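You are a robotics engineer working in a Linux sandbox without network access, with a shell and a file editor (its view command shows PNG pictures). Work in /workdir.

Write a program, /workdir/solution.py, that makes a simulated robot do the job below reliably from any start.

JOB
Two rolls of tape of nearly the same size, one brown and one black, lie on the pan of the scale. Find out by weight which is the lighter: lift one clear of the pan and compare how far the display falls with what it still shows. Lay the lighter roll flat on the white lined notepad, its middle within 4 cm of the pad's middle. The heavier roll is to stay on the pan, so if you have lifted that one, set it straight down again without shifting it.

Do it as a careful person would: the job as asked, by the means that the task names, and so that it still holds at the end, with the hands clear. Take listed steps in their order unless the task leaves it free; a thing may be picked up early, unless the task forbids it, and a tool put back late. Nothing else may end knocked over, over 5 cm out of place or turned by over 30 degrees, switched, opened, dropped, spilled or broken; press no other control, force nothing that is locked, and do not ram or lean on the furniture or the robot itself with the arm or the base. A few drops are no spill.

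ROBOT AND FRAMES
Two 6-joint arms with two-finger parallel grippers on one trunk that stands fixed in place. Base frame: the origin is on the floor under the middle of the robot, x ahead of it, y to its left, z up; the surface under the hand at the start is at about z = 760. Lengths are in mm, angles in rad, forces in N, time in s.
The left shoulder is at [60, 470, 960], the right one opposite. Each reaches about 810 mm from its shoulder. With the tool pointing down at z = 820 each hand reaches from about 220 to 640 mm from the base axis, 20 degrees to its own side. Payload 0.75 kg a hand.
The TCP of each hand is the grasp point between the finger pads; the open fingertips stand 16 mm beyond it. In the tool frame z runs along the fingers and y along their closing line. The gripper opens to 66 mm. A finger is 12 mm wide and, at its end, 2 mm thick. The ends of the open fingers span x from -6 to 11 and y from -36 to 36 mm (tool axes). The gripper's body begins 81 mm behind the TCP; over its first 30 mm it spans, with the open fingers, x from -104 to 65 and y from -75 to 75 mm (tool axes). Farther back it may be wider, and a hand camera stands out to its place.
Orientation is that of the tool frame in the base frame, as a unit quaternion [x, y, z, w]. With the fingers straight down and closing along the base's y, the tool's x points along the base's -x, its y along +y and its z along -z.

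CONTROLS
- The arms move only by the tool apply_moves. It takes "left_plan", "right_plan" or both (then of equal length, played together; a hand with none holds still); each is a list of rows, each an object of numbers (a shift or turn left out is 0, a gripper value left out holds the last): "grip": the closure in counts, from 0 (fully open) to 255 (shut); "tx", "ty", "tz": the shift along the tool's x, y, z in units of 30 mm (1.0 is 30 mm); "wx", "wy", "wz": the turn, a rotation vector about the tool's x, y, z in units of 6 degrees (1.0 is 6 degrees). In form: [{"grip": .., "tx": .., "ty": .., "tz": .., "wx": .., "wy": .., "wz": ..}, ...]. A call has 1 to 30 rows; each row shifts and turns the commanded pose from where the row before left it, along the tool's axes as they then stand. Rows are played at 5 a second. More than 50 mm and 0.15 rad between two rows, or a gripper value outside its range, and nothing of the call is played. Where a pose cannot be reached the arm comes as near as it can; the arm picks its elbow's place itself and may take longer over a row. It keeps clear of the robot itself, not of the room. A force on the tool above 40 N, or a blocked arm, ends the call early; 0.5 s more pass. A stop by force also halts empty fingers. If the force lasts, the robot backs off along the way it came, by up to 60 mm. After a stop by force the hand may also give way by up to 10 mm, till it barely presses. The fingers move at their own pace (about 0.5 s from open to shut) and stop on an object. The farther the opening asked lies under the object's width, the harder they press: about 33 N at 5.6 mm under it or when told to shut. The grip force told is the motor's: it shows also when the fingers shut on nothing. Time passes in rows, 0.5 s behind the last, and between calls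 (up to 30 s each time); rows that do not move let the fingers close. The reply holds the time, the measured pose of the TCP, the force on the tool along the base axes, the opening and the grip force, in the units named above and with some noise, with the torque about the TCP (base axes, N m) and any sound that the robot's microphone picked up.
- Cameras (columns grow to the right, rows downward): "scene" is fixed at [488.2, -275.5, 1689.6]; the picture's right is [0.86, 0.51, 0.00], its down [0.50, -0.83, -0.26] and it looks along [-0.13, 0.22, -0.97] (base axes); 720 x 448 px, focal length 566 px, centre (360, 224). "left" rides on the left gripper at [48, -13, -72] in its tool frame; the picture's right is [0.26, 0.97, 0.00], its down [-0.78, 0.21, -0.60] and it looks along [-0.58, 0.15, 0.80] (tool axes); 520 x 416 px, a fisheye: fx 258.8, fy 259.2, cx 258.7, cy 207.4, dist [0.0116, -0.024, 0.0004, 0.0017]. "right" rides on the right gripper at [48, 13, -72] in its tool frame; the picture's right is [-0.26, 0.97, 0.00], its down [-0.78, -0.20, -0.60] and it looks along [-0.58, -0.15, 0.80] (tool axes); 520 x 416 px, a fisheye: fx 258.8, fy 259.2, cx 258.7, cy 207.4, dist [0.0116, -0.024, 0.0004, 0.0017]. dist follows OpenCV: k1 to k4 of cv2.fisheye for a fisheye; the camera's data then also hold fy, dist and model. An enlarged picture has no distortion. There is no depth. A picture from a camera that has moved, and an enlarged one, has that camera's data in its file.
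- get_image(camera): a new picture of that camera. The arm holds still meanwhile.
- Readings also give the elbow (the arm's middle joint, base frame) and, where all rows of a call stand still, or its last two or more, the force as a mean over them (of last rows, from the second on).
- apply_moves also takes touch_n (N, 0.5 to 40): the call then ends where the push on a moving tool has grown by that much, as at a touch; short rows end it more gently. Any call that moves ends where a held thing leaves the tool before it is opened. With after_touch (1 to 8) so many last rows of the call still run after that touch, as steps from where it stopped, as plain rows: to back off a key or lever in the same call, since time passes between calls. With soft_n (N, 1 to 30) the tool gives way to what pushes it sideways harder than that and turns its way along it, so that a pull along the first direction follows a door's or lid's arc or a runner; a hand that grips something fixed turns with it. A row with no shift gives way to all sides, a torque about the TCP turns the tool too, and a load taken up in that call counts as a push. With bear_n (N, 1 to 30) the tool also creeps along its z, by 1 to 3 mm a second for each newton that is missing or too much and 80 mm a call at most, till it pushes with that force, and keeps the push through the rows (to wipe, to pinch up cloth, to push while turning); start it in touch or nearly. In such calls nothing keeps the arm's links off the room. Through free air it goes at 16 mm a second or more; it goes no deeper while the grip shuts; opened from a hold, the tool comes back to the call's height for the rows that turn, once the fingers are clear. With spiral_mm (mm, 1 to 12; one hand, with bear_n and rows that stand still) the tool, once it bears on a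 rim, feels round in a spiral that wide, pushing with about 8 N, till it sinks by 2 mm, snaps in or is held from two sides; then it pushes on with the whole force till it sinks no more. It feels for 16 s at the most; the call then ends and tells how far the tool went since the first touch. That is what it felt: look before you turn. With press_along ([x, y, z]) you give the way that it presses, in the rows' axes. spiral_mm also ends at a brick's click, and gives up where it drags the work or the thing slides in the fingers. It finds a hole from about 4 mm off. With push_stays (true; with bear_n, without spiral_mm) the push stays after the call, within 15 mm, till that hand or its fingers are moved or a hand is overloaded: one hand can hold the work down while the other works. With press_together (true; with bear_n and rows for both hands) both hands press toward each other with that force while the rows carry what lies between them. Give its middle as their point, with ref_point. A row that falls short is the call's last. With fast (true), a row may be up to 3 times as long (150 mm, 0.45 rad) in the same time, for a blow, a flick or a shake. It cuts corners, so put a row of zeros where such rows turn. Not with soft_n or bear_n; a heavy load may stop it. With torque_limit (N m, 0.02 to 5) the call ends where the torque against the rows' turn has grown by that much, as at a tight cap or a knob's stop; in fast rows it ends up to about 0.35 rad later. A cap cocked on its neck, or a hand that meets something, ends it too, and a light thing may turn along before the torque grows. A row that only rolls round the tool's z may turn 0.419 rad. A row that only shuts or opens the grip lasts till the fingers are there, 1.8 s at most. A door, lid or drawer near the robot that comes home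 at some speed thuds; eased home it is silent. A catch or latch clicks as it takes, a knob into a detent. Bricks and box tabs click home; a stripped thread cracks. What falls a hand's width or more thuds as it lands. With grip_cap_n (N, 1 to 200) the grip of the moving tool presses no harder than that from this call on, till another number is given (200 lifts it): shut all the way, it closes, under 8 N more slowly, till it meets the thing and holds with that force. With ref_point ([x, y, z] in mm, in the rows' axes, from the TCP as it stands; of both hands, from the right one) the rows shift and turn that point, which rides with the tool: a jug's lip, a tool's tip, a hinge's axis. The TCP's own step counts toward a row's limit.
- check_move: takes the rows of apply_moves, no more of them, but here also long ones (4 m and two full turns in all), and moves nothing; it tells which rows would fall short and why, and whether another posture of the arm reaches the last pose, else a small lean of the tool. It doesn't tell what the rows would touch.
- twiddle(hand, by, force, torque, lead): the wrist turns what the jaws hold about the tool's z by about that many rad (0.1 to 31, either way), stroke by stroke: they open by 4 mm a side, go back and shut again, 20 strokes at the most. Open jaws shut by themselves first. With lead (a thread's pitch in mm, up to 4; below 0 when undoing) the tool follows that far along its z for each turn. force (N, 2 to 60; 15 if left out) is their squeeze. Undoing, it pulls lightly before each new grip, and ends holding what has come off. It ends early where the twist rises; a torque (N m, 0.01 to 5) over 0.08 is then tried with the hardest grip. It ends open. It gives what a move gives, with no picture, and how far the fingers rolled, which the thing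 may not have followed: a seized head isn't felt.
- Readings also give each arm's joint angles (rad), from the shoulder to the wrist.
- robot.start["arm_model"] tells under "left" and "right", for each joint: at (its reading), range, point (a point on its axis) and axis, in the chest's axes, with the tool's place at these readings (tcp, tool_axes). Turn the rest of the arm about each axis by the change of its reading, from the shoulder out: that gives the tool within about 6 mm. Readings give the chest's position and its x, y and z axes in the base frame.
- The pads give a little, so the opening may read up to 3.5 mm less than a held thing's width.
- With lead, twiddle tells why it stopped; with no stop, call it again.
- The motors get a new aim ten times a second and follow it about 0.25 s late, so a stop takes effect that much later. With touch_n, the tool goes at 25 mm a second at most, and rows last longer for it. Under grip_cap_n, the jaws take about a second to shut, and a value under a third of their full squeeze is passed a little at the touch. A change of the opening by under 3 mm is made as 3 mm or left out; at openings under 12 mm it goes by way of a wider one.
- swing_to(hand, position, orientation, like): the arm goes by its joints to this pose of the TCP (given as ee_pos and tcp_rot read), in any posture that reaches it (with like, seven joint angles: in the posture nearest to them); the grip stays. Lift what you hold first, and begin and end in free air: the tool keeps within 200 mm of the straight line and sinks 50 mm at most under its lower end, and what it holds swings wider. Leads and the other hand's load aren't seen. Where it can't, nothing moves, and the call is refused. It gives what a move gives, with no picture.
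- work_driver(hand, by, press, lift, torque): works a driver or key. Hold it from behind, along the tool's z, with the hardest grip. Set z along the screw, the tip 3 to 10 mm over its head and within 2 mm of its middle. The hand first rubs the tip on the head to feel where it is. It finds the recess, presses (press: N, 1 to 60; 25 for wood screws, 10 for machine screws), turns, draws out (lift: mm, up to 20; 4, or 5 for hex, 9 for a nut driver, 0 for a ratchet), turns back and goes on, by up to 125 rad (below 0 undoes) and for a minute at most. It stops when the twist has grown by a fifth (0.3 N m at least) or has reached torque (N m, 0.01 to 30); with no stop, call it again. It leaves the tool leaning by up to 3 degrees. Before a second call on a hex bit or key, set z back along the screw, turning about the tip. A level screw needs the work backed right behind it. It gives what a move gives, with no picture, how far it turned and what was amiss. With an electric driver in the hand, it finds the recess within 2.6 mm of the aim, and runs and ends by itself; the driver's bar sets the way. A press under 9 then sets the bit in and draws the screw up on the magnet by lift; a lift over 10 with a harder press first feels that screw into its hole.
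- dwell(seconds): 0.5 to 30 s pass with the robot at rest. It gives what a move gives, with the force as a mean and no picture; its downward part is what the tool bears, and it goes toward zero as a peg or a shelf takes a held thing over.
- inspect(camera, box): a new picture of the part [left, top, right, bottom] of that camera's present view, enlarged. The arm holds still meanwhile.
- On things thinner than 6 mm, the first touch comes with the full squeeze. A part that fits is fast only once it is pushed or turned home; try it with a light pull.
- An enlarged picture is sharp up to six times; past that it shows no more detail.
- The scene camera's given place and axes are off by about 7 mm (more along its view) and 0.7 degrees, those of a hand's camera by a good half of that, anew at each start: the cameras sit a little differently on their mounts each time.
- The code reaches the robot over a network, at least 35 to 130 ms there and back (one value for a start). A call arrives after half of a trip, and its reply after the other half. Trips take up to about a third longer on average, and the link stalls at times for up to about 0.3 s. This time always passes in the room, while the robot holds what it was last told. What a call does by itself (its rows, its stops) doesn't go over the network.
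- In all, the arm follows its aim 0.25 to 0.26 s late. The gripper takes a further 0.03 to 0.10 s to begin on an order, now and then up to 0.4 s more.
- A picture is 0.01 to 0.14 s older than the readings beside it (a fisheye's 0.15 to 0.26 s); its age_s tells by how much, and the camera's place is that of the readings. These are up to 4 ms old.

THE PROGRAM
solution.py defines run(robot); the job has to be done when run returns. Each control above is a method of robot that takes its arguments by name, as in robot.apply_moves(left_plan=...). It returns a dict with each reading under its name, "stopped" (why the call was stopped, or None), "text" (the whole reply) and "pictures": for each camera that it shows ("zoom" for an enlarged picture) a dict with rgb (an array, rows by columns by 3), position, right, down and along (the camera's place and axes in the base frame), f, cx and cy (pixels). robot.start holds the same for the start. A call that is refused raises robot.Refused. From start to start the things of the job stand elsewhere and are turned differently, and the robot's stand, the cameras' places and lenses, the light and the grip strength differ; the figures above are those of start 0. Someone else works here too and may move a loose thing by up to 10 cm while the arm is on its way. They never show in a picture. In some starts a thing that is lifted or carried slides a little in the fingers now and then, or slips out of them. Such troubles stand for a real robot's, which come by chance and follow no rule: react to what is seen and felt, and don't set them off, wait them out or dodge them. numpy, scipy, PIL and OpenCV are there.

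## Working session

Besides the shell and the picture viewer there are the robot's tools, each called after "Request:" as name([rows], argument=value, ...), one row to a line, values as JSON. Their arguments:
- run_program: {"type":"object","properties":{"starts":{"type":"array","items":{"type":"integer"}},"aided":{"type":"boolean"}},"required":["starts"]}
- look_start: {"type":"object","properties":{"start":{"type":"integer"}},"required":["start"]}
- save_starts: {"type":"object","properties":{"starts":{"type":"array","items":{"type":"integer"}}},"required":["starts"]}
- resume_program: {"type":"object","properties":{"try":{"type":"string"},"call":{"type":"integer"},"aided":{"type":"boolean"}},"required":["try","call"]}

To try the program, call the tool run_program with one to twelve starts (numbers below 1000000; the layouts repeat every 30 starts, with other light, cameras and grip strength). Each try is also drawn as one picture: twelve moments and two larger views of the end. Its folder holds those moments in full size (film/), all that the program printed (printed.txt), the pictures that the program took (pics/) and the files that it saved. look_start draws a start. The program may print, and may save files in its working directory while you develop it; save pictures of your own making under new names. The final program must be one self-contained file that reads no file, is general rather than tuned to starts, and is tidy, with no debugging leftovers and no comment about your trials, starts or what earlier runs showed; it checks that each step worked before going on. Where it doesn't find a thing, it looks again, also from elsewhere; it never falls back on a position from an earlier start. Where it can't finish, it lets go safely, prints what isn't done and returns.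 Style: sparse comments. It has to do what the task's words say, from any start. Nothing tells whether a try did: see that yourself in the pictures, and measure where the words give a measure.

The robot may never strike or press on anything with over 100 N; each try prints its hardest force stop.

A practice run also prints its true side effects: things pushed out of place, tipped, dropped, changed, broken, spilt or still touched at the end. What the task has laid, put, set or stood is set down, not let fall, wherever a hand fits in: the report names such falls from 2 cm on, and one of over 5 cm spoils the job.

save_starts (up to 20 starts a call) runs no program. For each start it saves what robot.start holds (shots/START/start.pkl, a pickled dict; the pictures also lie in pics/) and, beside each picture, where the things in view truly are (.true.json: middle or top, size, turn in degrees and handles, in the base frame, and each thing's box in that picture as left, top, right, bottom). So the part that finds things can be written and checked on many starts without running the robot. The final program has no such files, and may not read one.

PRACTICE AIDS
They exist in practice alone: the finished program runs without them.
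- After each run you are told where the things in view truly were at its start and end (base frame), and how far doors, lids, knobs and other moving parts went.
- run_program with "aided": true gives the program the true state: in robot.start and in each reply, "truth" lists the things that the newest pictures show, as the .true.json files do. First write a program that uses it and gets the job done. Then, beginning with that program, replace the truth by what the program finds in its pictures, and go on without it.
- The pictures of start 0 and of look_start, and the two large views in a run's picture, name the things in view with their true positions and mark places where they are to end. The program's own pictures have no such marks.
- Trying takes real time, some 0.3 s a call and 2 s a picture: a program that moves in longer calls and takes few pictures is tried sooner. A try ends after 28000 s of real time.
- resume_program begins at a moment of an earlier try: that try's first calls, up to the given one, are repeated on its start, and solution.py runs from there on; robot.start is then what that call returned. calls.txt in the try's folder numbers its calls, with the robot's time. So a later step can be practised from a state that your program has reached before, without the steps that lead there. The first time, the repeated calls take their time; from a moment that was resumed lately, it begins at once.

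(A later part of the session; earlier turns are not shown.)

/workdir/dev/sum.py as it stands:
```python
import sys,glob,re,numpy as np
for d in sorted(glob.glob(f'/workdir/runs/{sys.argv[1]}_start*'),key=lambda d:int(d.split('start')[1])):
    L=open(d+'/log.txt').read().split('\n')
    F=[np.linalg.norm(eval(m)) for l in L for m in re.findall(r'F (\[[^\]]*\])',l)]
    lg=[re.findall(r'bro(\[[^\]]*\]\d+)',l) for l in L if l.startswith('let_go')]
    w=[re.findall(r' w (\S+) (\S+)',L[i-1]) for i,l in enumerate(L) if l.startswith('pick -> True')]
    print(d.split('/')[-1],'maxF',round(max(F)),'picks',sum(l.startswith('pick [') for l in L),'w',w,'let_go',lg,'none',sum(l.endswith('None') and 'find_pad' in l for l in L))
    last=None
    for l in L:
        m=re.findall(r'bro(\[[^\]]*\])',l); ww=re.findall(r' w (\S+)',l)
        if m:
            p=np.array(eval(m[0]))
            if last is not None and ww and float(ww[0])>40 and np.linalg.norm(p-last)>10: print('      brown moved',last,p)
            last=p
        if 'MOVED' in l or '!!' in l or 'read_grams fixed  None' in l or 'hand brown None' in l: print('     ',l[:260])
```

Request:
run_program(starts=[18,19,21,22,23,24,25,26,27,28], aided=true)

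```text
start 18: the program ran to its end; ended at 55 s after 44 calls; force stops 0; side effects: none; picture: runs/011_start18/film.png
truly, at the start (base frame, mm): brown parcel tape middle [440.0, -109.0, 889.0], turned -90.0 degrees; dispatch pad middle [310.0, 101.0, 764.0], turned -90.0 degrees; amber parcel tape middle [268.0, 279.0, 782.0], turned -90.0 degrees; shipping label middle [455.0, 65.0, 761.0], its own corners [[414.0, 2.0, 761.0], [490.0, -2.0, 761.0], [496.0, 128.0, 761.0], [420.0, 132.0, 761.0]], 100% lying open; mat grip pack middle [413.0, 251.0, 776.0], turned -93.0 degrees; black divider board middle [422.0, 347.0, 835.0], turned -111.0 degrees; mat grip pack middle [411.0, 296.0, 776.0], turned -93.0 degrees; black grip box middle [447.0, 317.0, 797.0], turned -93.0 degrees; parcel scale middle [440.0, -189.0, 970.0], turned -90.0 degrees; yellow parcel tape middle [286.0, 384.0, 784.0], turned -90.0 degrees; mat grip pack middle [421.0, 340.0, 776.0], turned -93.0 degrees; parcel scale tare button middle [296.0, -249.0, 824.0], slid to -0.0 (shut 0.0, open 2.0); orange crayon marker middle [509.0, 306.0, 774.0], turned 177.0 degrees; duct tape middle [440.0, -269.0, 889.0], turned -90.0 degrees
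truly, at the end (base frame, mm): brown parcel tape middle [310.0, 96.0, 792.0], turned -39.0 degrees; dispatch pad middle [310.0, 101.0, 764.0], turned -90.0 degrees; yellow parcel tape middle [286.0, 384.0, 784.0], turned -90.0 degrees; black divider board middle [422.0, 347.0, 835.0], turned -111.0 degrees; duct tape middle [440.0, -269.0, 889.0], turned -90.0 degrees; mat grip pack middle [421.0, 340.0, 776.0], turned -93.0 degrees; mat grip pack middle [417.0, 340.0, 768.0], turned -93.0 degrees; amber parcel tape middle [268.0, 279.0, 782.0], turned -90.0 degrees; parcel scale tare button middle [296.0, -249.0, 824.0], slid to -0.0 (shut 0.0, open 2.0); black grip box middle [447.0, 317.0, 797.0], turned -93.0 degrees; mat grip pack middle [411.0, 296.0, 776.0], turned -93.0 degrees; grey doormat middle [518.0, 757.0, 775.0], its own corners [[134.0, 1051.0, 730.0], [130.0, 533.0, 731.0], [913.0, 476.0, 778.0], [929.0, 961.0, 778.0]], 100% lying open; mat grip pack middle [419.0, 295.0, 768.0], turned -93.0 degrees; grey doormat middle [527.0, 753.0, 770.0], its own corners [[140.0, 1048.0, 729.0], [135.0, 530.0, 729.0], [919.0, 475.0, 773.0], [936.0, 960.0, 773.0]], 100% lying open; mat grip pack middle [413.0, 251.0, 776.0], turned -93.0 degrees; mat grip pack middle [409.0, 251.0, 768.0], turned -93.0 degrees
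truly, parts that move: parcel scale tare button slides from 0 (shut) to 2 (open) mm: -0 at the start, -0 to -0 on the way, -0 at the end
The brown roll weighs 200 g and the black roll 240 g.
The brown roll lies 6 mm from the notepad's middle.

start 19: the program ran to its end; ended at 51 s after 38 calls; force stops 0; side effects: none; picture: runs/011_start19/film.png
truly, at the start (base frame, mm): brown parcel tape middle [490.0, -137.0, 889.0], turned -90.0 degrees; dispatch pad middle [374.0, 48.0, 764.0], turned -137.0 degrees; parcel scale tare button middle [346.0, -277.0, 824.0], slid to -0.0 (shut 0.0, open 2.0); duct tape middle [490.0, -297.0, 889.0], turned -90.0 degrees; parcel scale middle [490.0, -217.0, 970.0], turned -90.0 degrees; amber parcel tape middle [318.0, 329.0, 782.0], turned -90.0 degrees; shipping label middle [505.0, 115.0, 761.0], its own corners [[464.0, 52.0, 761.0], [540.0, 48.0, 761.0], [546.0, 178.0, 761.0], [470.0, 182.0, 761.0]], 100% lying open; mat grip pack middle [463.0, 301.0, 776.0], turned -93.0 degrees; mat grip pack middle [461.0, 346.0, 776.0], turned -93.0 degrees; black divider board middle [472.0, 397.0, 835.0], turned -112.0 degrees; mat grip pack middle [469.0, 345.0, 768.0], turned -93.0 degrees
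truly, at the end (base frame, mm): brown parcel tape middle [374.0, 47.0, 792.0], turned -74.0 degrees; dispatch pad middle [374.0, 48.0, 764.0], turned -137.0 degrees; yellow parcel tape middle [336.0, 434.0, 784.0], turned -90.0 degrees; black divider board middle [472.0, 397.0, 835.0], turned -112.0 degrees; amber parcel tape middle [318.0, 329.0, 782.0], turned -90.0 degrees; parcel scale tare button middle [346.0, -277.0, 824.0], slid to -0.0 (shut 0.0, open 2.0); duct tape middle [490.0, -297.0, 889.0], turned -90.0 degrees; mat grip pack middle [471.0, 390.0, 776.0], turned -93.0 degrees; mat grip pack middle [461.0, 346.0, 776.0], turned -93.0 degrees; black grip box middle [497.0, 367.0, 797.0], turned -93.0 degrees; mat grip pack middle [469.0, 345.0, 768.0], turned -93.0 degrees; mat grip pack middle [463.0, 301.0, 776.0], turned -93.0 degrees
truly, parts that move: parcel scale tare button slides from 0 (shut) to 2 (open) mm: -0 at the start, -0 to -0 on the way, -0 at the end
The brown roll weighs 200 g and the black roll 240 g.
The brown roll lies 2 mm from the notepad's middle.

start 21: the program ran to its end; ended at 87 s after 62 calls; force stops 0; side effects: none; picture: runs/011_start21/film.png
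truly, at the start (base frame, mm): brown parcel tape middle [490.0, -112.0, 889.0], turned -90.0 degrees; dispatch pad middle [323.0, 54.0, 764.0], turned -76.0 degrees; parcel scale tare button middle [346.0, -252.0, 824.0], slid to -0.0 (shut 0.0, open 2.0); duct tape middle [490.0, -272.0, 889.0], turned -90.0 degrees; parcel scale middle [490.0, -192.0, 970.0], turned -90.0 degrees; amber parcel tape middle [318.0, 329.0, 782.0], turned -90.0 degrees; shipping label middle [505.0, 115.0, 761.0], its own corners [[464.0, 52.0, 761.0], [540.0, 48.0, 761.0], [546.0, 178.0, 761.0], [470.0, 182.0, 761.0]], 100% lying open; mat grip pack middle [463.0, 301.0, 776.0], turned -93.0 degrees
truly, at the end (base frame, mm): brown parcel tape middle [318.0, 56.0, 792.0], turned -80.0 degrees; dispatch pad middle [323.0, 54.0, 764.0], turned -76.0 degrees; yellow parcel tape middle [336.0, 434.0, 784.0], turned -90.0 degrees; black divider board middle [472.0, 397.0, 835.0], turned -112.0 degrees; amber parcel tape middle [318.0, 329.0, 782.0], turned -90.0 degrees; mat grip pack middle [471.0, 390.0, 776.0], turned -93.0 degrees; mat grip pack middle [467.0, 390.0, 768.0], turned -93.0 degrees; parcel scale tare button middle [346.0, -252.0, 824.0], slid to -0.0 (shut 0.0, open 2.0); duct tape middle [490.0, -272.0, 889.0], turned -90.0 degrees; mat grip pack middle [461.0, 346.0, 776.0], turned -93.0 degrees; black grip box middle [497.0, 367.0, 797.0], turned -93.0 degrees; mat grip pack middle [469.0, 345.0, 768.0], turned -93.0 degrees; mat grip pack middle [463.0, 301.0, 776.0], turned -93.0 degrees
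truly, parts that move: parcel scale tare button slides from 0 (shut) to 2 (open) mm: -0 at the start, -0 to -0 on the way, -0 at the end
The brown roll weighs 200 g and the black roll 240 g.
The brown roll lies 6 mm from the notepad's middle.

start 22: the program ran to its end; ended at 63 s after 43 calls; force stops 0; side effects: none; picture: runs/011_start22/film.png
truly, at the start (base frame, mm): brown parcel tape middle [490.0, -64.0, 889.0], turned -90.0 degrees; dispatch pad middle [360.0, 146.0, 764.0], turned -90.0 degrees; black divider board middle [472.0, 397.0, 835.0], turned -112.0 degrees; parcel scale tare button middle [346.0, -204.0, 824.0], slid to -0.0 (shut 0.0, open 2.0); mat grip pack middle [463.0, 301.0, 776.0], turned -93.0 degrees; amber parcel tape middle [318.0, 329.0, 782.0], turned -90.0 degrees; mat grip pack middle [459.0, 301.0, 768.0], turned -93.0 degrees; mat grip pack middle [461.0, 346.0, 776.0], turned -93.0 degrees; duct tape middle [490.0, -224.0, 889.0], turned -90.0 degrees; mat grip pack middle [469.0, 345.0, 768.0], turned -93.0 degrees; black grip box middle [497.0, 367.0, 797.0], turned -93.0 degrees; mat grip pack middle [471.0, 390.0, 776.0], turned -93.0 degrees; mat grip pack middle [467.0, 390.0, 768.0], turned -93.0 degrees; parcel scale middle [490.0, -144.0, 970.0], turned -90.0 degrees; yellow parcel tape middle [336.0, 434.0, 784.0], turned -90.0 degrees; mat grip pack middle [470.0, 434.0, 776.0], turned -93.0 degrees
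truly, at the end (base frame, mm): brown parcel tape middle [367.0, 157.0, 792.0], turned -50.0 degrees; dispatch pad middle [360.0, 146.0, 764.0], turned -90.0 degrees; yellow parcel tape middle [336.0, 434.0, 784.0], turned -90.0 degrees; white ballpoint pen middle [383.0, 491.0, 766.0], turned -93.0 degrees; black divider board middle [472.0, 397.0, 835.0], turned -112.0 degrees; amber parcel tape middle [318.0, 329.0, 782.0], turned -90.0 degrees; mat grip pack middle [471.0, 390.0, 776.0], turned -93.0 degrees; mat grip pack middle [467.0, 390.0, 768.0], turned -93.0 degrees; mat grip pack middle [461.0, 346.0, 776.0], turned -93.0 degrees; black grip box middle [497.0, 367.0, 797.0], turned -93.0 degrees; mat grip pack middle [469.0, 345.0, 768.0], turned -93.0 degrees; mat grip pack middle [463.0, 301.0, 776.0], turned -93.0 degrees; duct tape middle [490.0, -224.0, 889.0], turned -90.0 degrees; parcel scale tare button middle [346.0, -204.0, 824.0], slid to -0.0 (shut 0.0, open 2.0)
truly, parts that move: parcel scale tare button slides from 0 (shut) to 2 (open) mm: -0 at the start, -0 to -0 on the way, -0 at the end; top drawer unit drawer slides from 0 (shut) to 455 (open) mm: 0 at the start, 0 to 0 on the way, 0 at the end
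The brown roll weighs 200 g and the black roll 240 g.
The brown roll lies 12 mm from the notepad's middle.

start 23: the program ran to its end; ended at 55 s after 42 calls; force stops 0; side effects: none; picture: runs/011_start23/film.png
truly, at the start (base frame, mm): brown parcel tape middle [540.0, -76.0, 889.0], turned -90.0 degrees; dispatch pad middle [410.0, 134.0, 764.0], turned -90.0 degrees; amber parcel tape middle [368.0, 329.0, 782.0], turned -90.0 degrees; shipping label middle [555.0, 115.0, 761.0], its own corners [[514.0, 52.0, 761.0], [590.0, 48.0, 761.0], [596.0, 178.0, 761.0], [520.0, 182.0, 761.0]], 100% lying open; parcel scale tare button middle [396.0, -216.0, 824.0], slid to -0.0 (shut 0.0, open 2.0); mat grip pack middle [513.0, 301.0, 776.0], turned -93.0 degrees; parcel scale middle [540.0, -156.0, 970.0], turned -90.0 degrees; mat grip pack middle [511.0, 346.0, 776.0], turned -93.0 degrees; yellow parcel tape middle [386.0, 434.0, 784.0], turned -90.0 degrees; black divider board middle [522.0, 397.0, 835.0], turned -112.0 degrees
truly, at the end (base frame, mm): brown parcel tape middle [400.0, 133.0, 792.0], turned -80.0 degrees; dispatch pad middle [410.0, 134.0, 764.0], turned -90.0 degrees; yellow parcel tape middle [386.0, 434.0, 784.0], turned -90.0 degrees; black divider board middle [522.0, 397.0, 835.0], turned -112.0 degrees; amber parcel tape middle [368.0, 329.0, 782.0], turned -90.0 degrees; mat grip pack middle [521.0, 390.0, 776.0], turned -93.0 degrees; mat grip pack middle [517.0, 390.0, 768.0], turned -93.0 degrees; mat grip pack middle [511.0, 346.0, 776.0], turned -93.0 degrees; parcel scale tare button middle [396.0, -216.0, 824.0], slid to -0.0 (shut 0.0, open 2.0); black grip box middle [547.0, 367.0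, 797.0], turned -93.0 degrees; mat grip pack middle [519.0, 345.0, 768.0], turned -93.0 degrees
truly, parts that move: parcel scale tare button slides from 0 (shut) to 2 (open) mm: -0 at the start, -0 to -0 on the way, -0 at the end; top drawer unit drawer slides from 0 (shut) to 455 (open) mm: 0 at the start, 0 to 0 on the way, 0 at the end
The brown roll weighs 200 g and the black roll 240 g.
The brown roll lies 11 mm from the notepad's middle.

start 24: the program ran to its end; ended at 202 s after 134 calls; force stops 0; side effects: none; picture: runs/011_start24/film.png
truly, at the start (base frame, mm): brown parcel tape middle [440.0, -158.0, 889.0], turned -90.0 degrees; dispatch pad middle [256.0, 60.0, 764.0], turned -170.0 degrees; duct tape middle [440.0, -318.0, 889.0], turned -90.0 degrees; parcel scale tare button middle [296.0, -298.0, 824.0], slid to -0.0 (shut 0.0, open 2.0); parcel scale middle [440.0, -238.0, 970.0], turned -90.0 degrees; shipping label middle [455.0, 115.0, 761.0], its own corners [[414.0, 52.0, 761.0], [490.0, 48.0, 761.0], [496.0, 178.0, 761.0], [420.0, 182.0, 761.0]], 100% lying open; amber parcel tape middle [268.0, 329.0, 782.0], turned -90.0 degrees; mat grip pack middle [413.0, 301.0, 776.0], turned -93.0 degrees; mat grip pack middle [411.0, 346.0, 776.0], turned -93.0 degrees; black divider board middle [422.0, 397.0, 835.0], turned -111.0 degrees; mat grip pack middle [419.0, 345.0, 768.0], turned -93.0 degrees; black grip box middle [447.0, 367.0, 797.0], turned -93.0 degrees; mat grip pack middle [421.0, 390.0, 776.0], turned -93.0 degrees; yellow parcel tape middle [286.0, 434.0, 784.0], turned -90.0 degrees; mat grip pack middle [417.0, 390.0, 768.0], turned -93.0 degrees
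truly, at the end (base frame, mm): brown parcel tape middle [266.0, 67.0, 792.0], turned 40.0 degrees; dispatch pad middle [260.0, 59.0, 764.0], turned -169.0 degrees; yellow parcel tape middle [286.0, 434.0, 784.0], turned -90.0 degrees; white ballpoint pen middle [332.0, 491.0, 766.0], turned -93.0 degrees; black divider board middle [422.0, 397.0, 835.0], turned -111.0 degrees; duct tape middle [440.0, -318.0, 889.0], turned -90.0 degrees; parcel scale tare button middle [296.0, -298.0, 824.0], slid to -0.0 (shut 0.0, open 2.0); mat grip pack middle [421.0, 390.0, 776.0], turned -93.0 degrees; amber parcel tape middle [268.0, 329.0, 782.0], turned -90.0 degrees; black grip box middle [447.0, 367.0, 797.0], turned -93.0 degrees; mat grip pack middle [411.0, 346.0, 776.0], turned -93.0 degrees; mat grip pack middle [419.0, 345.0, 768.0], turned -93.0 degrees; mat grip pack middle [413.0, 301.0, 776.0], turned -93.0 degrees; orange crayon marker middle [509.0, 356.0, 774.0], turned 177.0 degrees; small white box middle [577.0, 443.0, 774.0], turned -94.0 degrees; parcel scale middle [440.0, -238.0, 970.0], turned -90.0 degrees
truly, parts that move: parcel scale tare button slides from 0 (shut) to 2 (open) mm: -0 at the start, -0 to -0 on the way, -0 at the end
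The brown roll weighs 200 g and the black roll 240 g.
Not done: the notepad was not found.

start 25: the program ran to its end; ended at 57 s after 44 calls; force stops 0; side effects: none; picture: runs/011_start25/film.png
truly, at the start (base frame, mm): brown parcel tape middle [490.0, -292.0, 889.0], turned -90.0 degrees; dispatch pad middle [367.0, 56.0, 764.0], turned 108.0 degrees; duct tape middle [490.0, -452.0, 889.0], turned -90.0 degrees; parcel scale middle [490.0, -372.0, 970.0], turned -90.0 degrees; parcel scale tare button middle [346.0, -432.0, 824.0], slid to -0.0 (shut 0.0, open 2.0); shipping label middle [505.0, 115.0, 761.0], its own corners [[464.0, 52.0, 761.0], [540.0, 48.0, 761.0], [546.0, 178.0, 761.0], [470.0, 182.0, 761.0]], 100% lying open; amber parcel tape middle [318.0, 329.0, 782.0], turned -90.0 degrees; mat grip pack middle [463.0, 301.0, 776.0], turned -93.0 degrees
truly, at the end (base frame, mm): brown parcel tape middle [364.0, 57.0, 792.0], turned -52.0 degrees; dispatch pad middle [368.0, 57.0, 764.0], turned 108.0 degrees; parcel scale tare button middle [346.0, -432.0, 824.0], slid to -0.0 (shut 0.0, open 2.0); duct tape middle [490.0, -452.0, 889.0], turned -90.0 degrees; yellow parcel tape middle [336.0, 434.0, 784.0], turned -90.0 degrees; black divider board middle [472.0, 397.0, 835.0], turned -111.0 degrees; amber parcel tape middle [318.0, 329.0, 782.0], turned -90.0 degrees; parcel scale middle [490.0, -372.0, 970.0], turned -90.0 degrees; mat grip pack middle [471.0, 390.0, 776.0], turned -93.0 degrees; mat grip pack middle [461.0, 346.0, 776.0], turned -93.0 degrees; black grip box middle [497.0, 367.0, 797.0], turned -93.0 degrees; mat grip pack middle [469.0, 345.0, 768.0], turned -93.0 degrees; mat grip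 pack middle [463.0, 301.0, 776.0], turned -93.0 degrees
truly, parts that move: parcel scale tare button slides from 0 (shut) to 2 (open) mm: -0 at the start, -0 to -0 on the way, -0 at the end
The brown roll weighs 200 g and the black roll 240 g.
The brown roll lies 3 mm from the notepad's middle.

start 26: the program ran to its end; ended at 62 s after 49 calls; force stops 0; side effects: none; picture: runs/011_start26/film.png
truly, at the start (base frame, mm): brown parcel tape middle [490.0, -298.0, 889.0], turned -90.0 degrees; dispatch pad middle [414.0, -87.0, 764.0], turned -78.0 degrees; black divider board middle [472.0, 397.0, 835.0], turned -111.0 degrees; duct tape middle [490.0, -458.0, 889.0], turned -90.0 degrees; parcel scale tare button middle [346.0, -438.0, 824.0], slid to -0.0 (shut 0.0, open 2.0); parcel scale middle [490.0, -378.0, 970.0], turned -90.0 degrees; yellow parcel tape middle [336.0, 434.0, 784.0], turned -90.0 degrees; mat grip pack middle [469.0, 435.0, 776.0], turned -93.0 degrees; white ballpoint pen middle [382.0, 491.0, 766.0], turned -93.0 degrees; mat grip pack middle [471.0, 390.0, 776.0], turned -93.0 degrees; black grip box middle [497.0, 367.0, 797.0], turned -93.0 degrees; mat grip pack middle [461.0, 346.0, 776.0], turned -93.0 degrees; amber parcel tape middle [318.0, 329.0, 782.0], turned -90.0 degrees; white ballpoint pen middle [532.0, 473.0, 766.0], turned -91.0 degrees; mat grip pack middle [469.0, 345.0, 768.0], turned -93.0 degrees; mat grip pack middle [463.0, 301.0, 776.0], turned -93.0 degrees
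truly, at the end (base frame, mm): brown parcel tape middle [419.0, -90.0, 792.0], turned -70.0 degrees; dispatch pad middle [414.0, -87.0, 764.0], turned -78.0 degrees; parcel scale tare button middle [346.0, -438.0, 824.0], slid to -0.0 (shut 0.0, open 2.0); duct tape middle [490.0, -458.0, 889.0], turned -90.0 degrees; yellow parcel tape middle [336.0, 434.0, 784.0], turned -90.0 degrees; black divider board middle [472.0, 397.0, 835.0], turned -111.0 degrees; parcel scale middle [490.0, -378.0, 970.0], turned -90.0 degrees; amber parcel tape middle [318.0, 329.0, 782.0], turned -90.0 degrees; mat grip pack middle [471.0, 390.0, 776.0], turned -93.0 degrees; mat grip pack middle [461.0, 346.0, 776.0], turned -93.0 degrees; black grip box middle [497.0, 367.0, 797.0], turned -93.0 degrees; mat grip pack middle [469.0, 345.0, 768.0], turned -93.0 degrees; mat grip pack middle [463.0, 301.0, 776.0], turned -93.0 degrees
truly, parts that move: parcel scale tare button slides from 0 (shut) to 2 (open) mm: -0 at the start, -0 to -0 on the way, -0 at the end
The brown roll weighs 200 g and the black roll 240 g.
The brown roll lies 17 mm from the notepad's middle.

start 27: the program ran to its end; ended at 67 s after 52 calls; force stops 0; side effects: none; picture: runs/011_start27/film.png
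truly, at the start (base frame, mm): brown parcel tape middle [490.0, -53.0, 889.0], turned -90.0 degrees; dispatch pad middle [360.0, 157.0, 764.0], turned -90.0 degrees; amber parcel tape middle [318.0, 329.0, 782.0], turned -90.0 degrees; shipping label middle [505.0, 115.0, 761.0], its own corners [[464.0, 52.0, 761.0], [540.0, 48.0, 761.0], [546.0, 178.0, 761.0], [470.0, 182.0, 761.0]], 100% lying open; mat grip pack middle [463.0, 301.0, 776.0], turned -93.0 degrees; parcel scale tare button middle [346.0, -193.0, 824.0], slid to -0.0 (shut 0.0, open 2.0); black divider board middle [472.0, 397.0, 835.0], turned -112.0 degrees; mat grip pack middle [461.0, 346.0, 776.0], turned -93.0 degrees; parcel scale middle [490.0, -133.0, 970.0], turned -90.0 degrees; yellow parcel tape middle [336.0, 434.0, 784.0], turned -90.0 degrees; mat grip pack middle [469.0, 345.0, 768.0], turned -93.0 degrees
truly, at the end (base frame, mm): brown parcel tape middle [368.0, 174.0, 792.0], turned -40.0 degrees; dispatch pad middle [360.0, 157.0, 764.0], turned -90.0 degrees; yellow parcel tape middle [336.0, 434.0, 784.0], turned -90.0 degrees; black divider board middle [472.0, 397.0, 835.0], turned -112.0 degrees; amber parcel tape middle [318.0, 329.0, 782.0], turned -90.0 degrees; mat grip pack middle [471.0, 390.0, 776.0], turned -93.0 degrees; mat grip pack middle [467.0, 390.0, 768.0], turned -93.0 degrees; mat grip pack middle [461.0, 346.0, 776.0], turned -93.0 degrees; black grip box middle [497.0, 367.0, 797.0], turned -93.0 degrees; mat grip pack middle [469.0, 345.0, 768.0], turned -93.0 degrees; mat grip pack middle [463.0, 301.0, 776.0], turned -93.0 degrees; duct tape middle [490.0, -213.0, 889.0], turned -90.0 degrees
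truly, parts that move: parcel scale tare button slides from 0 (shut) to 2 (open) mm: -0 at the start, -0 to -0 on the way, -0 at the end
The brown roll weighs 200 g and the black roll 240 g.
The brown roll lies 19 mm from the notepad's middle.

start 28: the program ran to its end; ended at 55 s after 42 calls; force stops 0; side effects: none; picture: runs/011_start28/film.png
truly, at the start (base frame, mm): brown parcel tape middle [440.0, -127.0, 889.0], turned -90.0 degrees; dispatch pad middle [314.0, 55.0, 764.0], turned 91.0 degrees; parcel scale tare button middle [296.0, -267.0, 824.0], slid to -0.0 (shut 0.0, open 2.0); duct tape middle [440.0, -287.0, 889.0], turned -90.0 degrees; parcel scale middle [440.0, -207.0, 970.0], turned -90.0 degrees; shipping label middle [455.0, 115.0, 761.0], its own corners [[414.0, 52.0, 761.0], [490.0, 48.0, 761.0], [496.0, 178.0, 761.0], [420.0, 182.0, 761.0]], 100% lying open; amber parcel tape middle [268.0, 329.0, 782.0], turned -90.0 degrees; mat grip pack middle [413.0, 301.0, 776.0], turned -93.0 degrees; black divider board middle [422.0, 397.0, 835.0], turned -111.0 degrees; mat grip pack middle [411.0, 346.0, 776.0], turned -93.0 degrees; mat grip pack middle [419.0, 345.0, 768.0], turned -93.0 degrees; black grip box middle [447.0, 367.0, 797.0], turned -93.0 degrees; yellow parcel tape middle [286.0, 434.0, 784.0], turned -90.0 degrees; mat grip pack middle [421.0, 390.0, 776.0], turned -93.0 degrees; orange crayon marker middle [509.0, 356.0, 774.0], turned 177.0 degrees
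truly, at the end (base frame, mm): brown parcel tape middle [319.0, 55.0, 792.0], turned -57.0 degrees; dispatch pad middle [314.0, 55.0, 764.0], turned 91.0 degrees; yellow parcel tape middle [286.0, 434.0, 784.0], turned -90.0 degrees; black divider board middle [422.0, 397.0, 835.0], turned -111.0 degrees; mat grip pack middle [421.0, 390.0, 776.0], turned -93.0 degrees; duct tape middle [440.0, -287.0, 889.0], turned -90.0 degrees; amber parcel tape middle [268.0, 329.0, 782.0], turned -90.0 degrees; black grip box middle [447.0, 367.0, 797.0], turned -93.0 degrees; mat grip pack middle [411.0, 346.0, 776.0], turned -93.0 degrees; parcel scale tare button middle [296.0, -267.0, 824.0], slid to -0.0 (shut 0.0, open 2.0); mat grip pack middle [419.0, 345.0, 768.0], turned -93.0 degrees; mat grip pack middle [413.0, 301.0, 776.0], turned -93.0 degrees; orange crayon marker middle [509.0, 356.0, 774.0], turned 177.0 degrees; small white box middle [577.0, 443.0, 774.0], turned -94.0 degrees; grey doormat middle [518.0, 807.0, 775.0], its own corners [[134.0, 1101.0, 730.0], [130.0, 583.0, 731.0], [913.0, 526.0, 778.0], [929.0, 1011.0, 778.0]], 100% lying open
truly, parts that move: parcel scale tare button slides from 0 (shut) to 2 (open) mm: -0 at the start, -0 to -0 on the way, -0 at the end
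The brown roll weighs 200 g and the black roll 240 g.
The brown roll lies 5 mm from the notepad's middle.
```

```bash
cd /workdir && python3 dev/sum.py 011; sed -n '/^deliver/,$p' runs/011_start24/log.txt | cut -c1-200 | head -70
```

```text
011_start18 maxF 29 picks 1 w [[('18.0', '31.9')]] let_go [['[310, 96, 794]2']] none 1
011_start19 maxF 31 picks 1 w [[('16.4', '19.9')]] let_go [['[374, 47, 792]0']] none 0
011_start21 maxF 33 picks 2 w [[('18.9', '23.9')]] let_go [['[318, 56, 794]3']] none 0
        find_roll hand brown None
      brown moved [ 490 -112  889] [ 528 -139  889]
      brown moved [ 528 -139  889] [ 548 -152  889]
011_start22 maxF 37 picks 1 w [[('20.7', '23.2')]] let_go [['[367, 155, 803]13']] none 0
011_start23 maxF 37 picks 1 w [[('22.0', '21.4')]] let_go [['[399, 133, 794]2']] none 0
        !! stopped in row 4 (right hand): the force on the tool changed by as much as was asked; the commanded pose now lies on the row's line, as far along as the tool got []
011_start24 maxF 26 picks 3 w [[('18.6', '32.8')], [('16.7', '30.5')], [('19.5', '32.8')]] let_go [['[260, 59, 793]1'], ['[265, 67, 798]7'], ['[266, 67, 792]1']] none 10
        find_roll hand brown None
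        find_roll hand brown None
        find_roll hand brown None
011_start25 maxF 25 picks 1 w [[('20.0', '23.8')]] let_go [['[364, 57, 794]3']] none 0
011_start26 maxF 20 picks 1 w [[('20.2', '33.2')]] let_go [['[418, -89, 794]2']] none 0
        find_roll hand brown None
011_start27 maxF 37 picks 2 w [[('17.8', '33.2')]] let_go [['[367, 172, 806]16']] none 0
      brown moved [490 -53 889] [531 -63 889]
      brown moved [531 -63 889] [565 -70 889]
        !! stopped in row 4 (right hand): the force on the tool changed by as much as was asked; the commanded pose now lies on the row's line, as far along as the tool got []
011_start28 maxF 27 picks 1 w [[('17.3', '32.9')]] let_go [['[319, 55, 799]8']] none 0
deliver ['brown'] bro[439, -157, 930]1 duc[440, -318, 889]0 dis[256, 60, 764]0
  t38.3 l to [ 280.   560.1 1070. ] err [-2.8  2.3 -5.8] [-1.3  0.6 -0. ] F [-2.2, -2.3, 3.2] w 66.0 0.0 bro[440, -157, 932]1 duc[440, -318, 889]0 dis[256, 60, 764]0
  find_pad fixed  (array([263.6,  67.9, 767. ]), np.float64(1.0), array([ 0., -0.]))
carry [] bro[440, -157, 932]1 duc[440, -318, 889]0 dis[256, 60, 764]0
  t43.5 r to [304.7  64.3 928.6] err [-0.6  0.7 -2.3] [-0.5 -0.4 -0.2] F [-9.8, -20.4, -4.1] w 18.6 32.9 bro[261, 60, 928]0 duc[440, -318, 889]0 dis[256, 60, 764]0
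set_down [] bro[261, 60, 928]0 duc[440, -318, 889]0 dis[256, 60, 764]0
  t46.1 r to [304.7  64.3 822. ] err [-1.9 -1.  -3.1] [-0.1  0.   0.1] F [0.3, -0.4, 1.9] w 18.6 33.6 bro[259, 57, 821]1 duc[440, -318, 889]0 dis[256, 60, 764]0
   step gap [0.5 0.8 4.3] F [0.7, 2.4, 3.7] bro[260, 58, 818]1 duc[440, -318, 889]0 dis[256, 60, 764]0
   step gap [0.5 0.5 2.9] F [-0.4, -2.0, 3.1] bro[259, 57, 812]1 duc[440, -318, 889]0 dis[256, 60, 764]0
   step gap [0.7 1.  3.4] F [1.0, 1.5, 3.8] bro[260, 58, 809]1 duc[440, -318, 889]0 dis[256, 60, 764]0
   step gap [1.  1.1 3. ] F [0.5, 2.0, 3.2] bro[260, 58, 804]1 duc[440, -318, 889]0 dis[256, 60, 764]0
   step gap [1.  1.1 4.3] F [1.9, 4.0, 3.5] bro[260, 58, 802]1 duc[440, -318, 889]0 dis[256, 60, 764]0
   step gap [0.9 0.6 3.9] F [-0.3, 0.0, 3.3] bro[260, 58, 797]1 duc[440, -318, 889]0 dis[256, 60, 764]0
   step gap [1.  1.  3.6] F [1.9, 4.1, 3.3] bro[260, 58, 793]1 duc[440, -318, 889]0 dis[256, 60, 764]0
   step gap [1.2 1.5 7.4] F [-2.8, -4.4, 8.0] bro[260, 58, 793]1 duc[440, -318, 889]0 dis[256, 60, 764]0
   step gap [ 1.5  1.9 11.4] F [-6.5, -12.8, 12.3] bro[260, 59, 793]1 duc[440, -318, 889]0 dis[256, 60, 764]0
   step gap [1.6 2.  2.9] F [1.3, 3.7, 4.2] bro[260, 59, 793]1 duc[440, -318, 889]0 dis[256, 60, 764]0
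let_go [] bro[260, 59, 793]1 duc[440, -318, 889]0 dis[256, 60, 764]0
   opening 50.0 49.6 [304.3  65.  790.9] bro[260, 59, 792]0 duc[440, -318, 889]0 dis[256, 60, 764]0
  t57.2 r to [304.3  65.  865.9] err [1.6 0.1 2. ]  F [0.0, -0.7, -7.9] w 49.6 0.1 bro[260, 59, 792]0 duc[440, -318, 889]0 dis[256, 60, 764]0
set_down -> True
carry -> True
  t59.2 r to [ 305.9   65.1 1000. ] err [0.5 1.8 1.7]  F [-11.8, -22.2, -7.8] w 49.6 0.1 bro[260, 59, 792]0 duc[440, -318, 889]0 dis[256, 60, 764]0
  t64.4 r to [ 280.  -559.9 1070. ] err [-1.5  1.7 -2.5] [ 1.3 -0.3  0.6] F [-6.3, 4.8, -7.7] w 49.6 0.0 bro[260, 59, 792]0 duc[440, -318, 889]0 dis[256, 60, 764]0
search_roll ['brown'] bro[260, 59, 792]0 duc[440, -318, 889]0 dis[256, 60, 764]0
  find_roll fixed brown None
  find_roll fixed brown (array([269.2,  66.4, 813.3]), 0.59, array([ 0., -0.]))
  find_roll fixed brown None
  find_roll fixed brown (array([269.1,  66.5, 813.6]), 0.59, array([ 0., -0.]))
  t68.9 l to [ 179.4  226.3 1040. ] err [-1.7 -1.   1.7] [-0.  -1.6 -0.6] F [-3.9, 8.8, -5.2] w 66.0 0.1 bro[260, 59, 792]0 duc[440, -318, 889]0 dis[256, 60, 764]0
  find_roll hand brown None
  find_roll hand brown (array([272. ,  42.6, 807.2]), 0.84, array([ 0. , -3.5]))
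search_pad [] bro[260, 59, 792]0 duc[440, -318, 889]0 dis[256, 60, 764]0
  find_pad fixed  (array([263.6,  67.9, 766.9]), np.float64(0.89), array([0., 0.]))
pick ['brown'] bro[260, 59, 792]0 duc[440, -318, 889]0 dis[256, 60, 764]0
approach [] bro[260, 59, 792]0 duc[440, -318, 889]0 dis[256, 60, 764]0
  t72.8 l to [ 299.5   96.2 1000. ] err [-1.  -1.9  0.8] [ 0.2  0.1 -0.7] F [-7.3, 9.6, -2.6] w 49.9 0.0 bro[260, 59, 792]0 duc[440, -318, 889]0 dis[256, 60, 764]0
  t74.4 l to [299.5  96.2 906. ] err [ 0.2  0.2 -0.7] [ 0.1 -0.2 -0.1] F [0.9, -1.5, 5.7] w 49.9 0.1 bro[260, 59, 792]0 duc[440, -318, 889]0 dis[256, 60, 764]0
  find_roll hand brown (array([261.2,  54.5, 805.6]), 0.93, array([1.8, 0.2]))
  find_roll hand black None
  t76.0 l to [307.6  55.3 845.8] err [ 0.  -1.5 -0.1] [-0.2 -0.1  0.2] F [-6.4, 9.9, 3.2] w 49.9 0.0 bro[260, 59, 792]0 duc[440, -318, 889]0 dis[256, 60, 764]0
  find_roll hand brown (array([263.7,  48.3, 807.8]), 0.89, array([0.1, 0.5]))
approach -> -1.4868289492270064
  t79.3 l to [310.   52.2 791.4] err [-0.4  1.2 -3. ] [-0.  -0.1 -0.1] F [0.8, -1.4, 5.2] w 49.9 0.0 bro[260, 59, 792]0 duc[440, -318, 889]0 dis[256, 60, 764]0
   opening 0 18.3 [309.4  53.7 787.9] bro[268, 54, 793]1 duc[440, -318, 889]0 dis[258, 60, 764]0
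  t82.6 l to [309.4  53.7 817.9] err [-0.6  0.1 -2. ] [ 0.5  0.5 -0.2] F [-0.8, 1.2, -11.6] w 16.7 30.5 bro[267, 52, 822]7 duc[440, -318, 889]0 dis[258, 60, 764]0
pick -> True
  find_pad fixed  (array([265.5,  67.6, 767.3]), np.float64(0.84), array([ 0., -0.]))
carry [] bro[267, 52, 822]7 duc[440, -318, 889]0 dis[258, 60, 764]0
  t85.3 l to [308.8  53.8 890. ] err [-0.5  1.6  1.7]  F [-1.1, 0.2, -10.8] w 16.7 30.1 bro[265, 53, 899]7 duc[440, -318, 889]0 dis[258, 60, 764]0
  t86.7 l to [304.8  77.3 891.7] err [-1.4  0.4 -1.6] [ 0.1 -0.1 -0.1] F [8.8, -13.4, -5.1] w 16.7 29.9 bro[262, 67, 896]8 duc[440, -318, 889]0 dis[258, 60, 764]0
set_down [] bro[262, 67, 896]8 duc[440, -318, 889]0 dis[258, 60, 764]0
  t88.7 l to [304.8  77.3 822. ] err [-1.1  1.8 -1.1] [ 0.3  0.1 -0.1] F [0.8, -3.1, 3.6] w 16.7 30.4 bro[263, 68, 826]7 duc[440, -318, 889]0 dis[258, 60, 764]0
   step gap [ 0.9 -1.1  6.2] F [1.9, -3.6, 3.9] bro[263, 68, 821]7 duc[440, -318, 889]0 dis[258, 60, 764]0
   step gap [ 0.9 -1.   5.7] F [1.5, -3.8, 3.8] bro[263, 69, 817]7 duc[440, -318, 889]0 dis[258, 60, 764]0
   step gap [ 1.  -1.   4.8] F [0.3, 0.2, 4.3] bro[264, 69, 812]7 duc[440, -318, 889]0 dis[258, 60, 764]0
   step gap [ 1.1 -1.1  5.3] F [0.3, -0.9, 4.0] bro[264, 68, 809]7 duc[440, -318, 889]0 dis[258, 60, 764]0
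   step gap [ 0.7 -0.7  5.5] F [-0.5, 0.7, 3.6] bro[264, 69, 805]7 duc[440, -318, 889]0 dis[258, 60, 764]0
   step gap [ 1.  -1.6  5.5] F [0.5, -1.5, 4.6] bro[264, 68, 801]7 duc[440, -318, 889]0 dis[258, 60, 764]0
   step gap [ 1.1 -1.5  7. ] F [-0.2, 2.2, 6.6] bro[264, 68, 798]7 duc[440, -318, 889]0 dis[258, 60, 764]0
   step gap [ 1.8 -2.6 11.1] F [-2.7, 4.7, 13.6] bro[265, 67, 798]7 duc[440, -318, 889]0 dis[258, 60, 764]0
   step gap [ 1.8 -2.6  4.8] F [-0.9, 2.5, 1.8] bro[265, 67, 798]7 duc[440, -318, 889]0 dis[258, 60, 764]0
let_go [] bro[265, 67, 798]7 duc[440, -318, 889]0 dis[258, 60, 764]0
   opening 50.0 49.6 [304.5  79.  792.7] bro[254, 64, 792]0 duc[440, -318, 889]0 dis[258, 60, 764]0
  t98.4 l to [304.5  79.  867.7] err [-1.  -0.9  3.8]  F [-0.9, 0.7, -8.9] w 49.6 0.0 bro[254, 64, 792]0 duc[440, -318, 889]0 dis[258, 60, 764]0
set_down -> True
carry -> True
  t100.4 l to [ 303.5   78.1 1000. ] err [ 1.7 -0.7  4.6]  F [0.8, -0.1, -7.8] w 49.6 0.0 bro[254, 64, 792]0 duc[440, -318, 889]0 dis[258, 60, 764]0
  t104.6 l to [ 280.   560.1 1070. ] err [ 0.   0.6 -2.8] [-1.4  0.7  0.1] F [-5.2, -4.7, -7.5] w 49.6 0.1 bro[254, 64, 792]0 duc[440, -318, 889]0 dis[258, 60, 764]0
search_roll ['brown'] bro[254, 64, 792]0 duc[440, -318, 889]0 dis[258, 60, 764]0
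```

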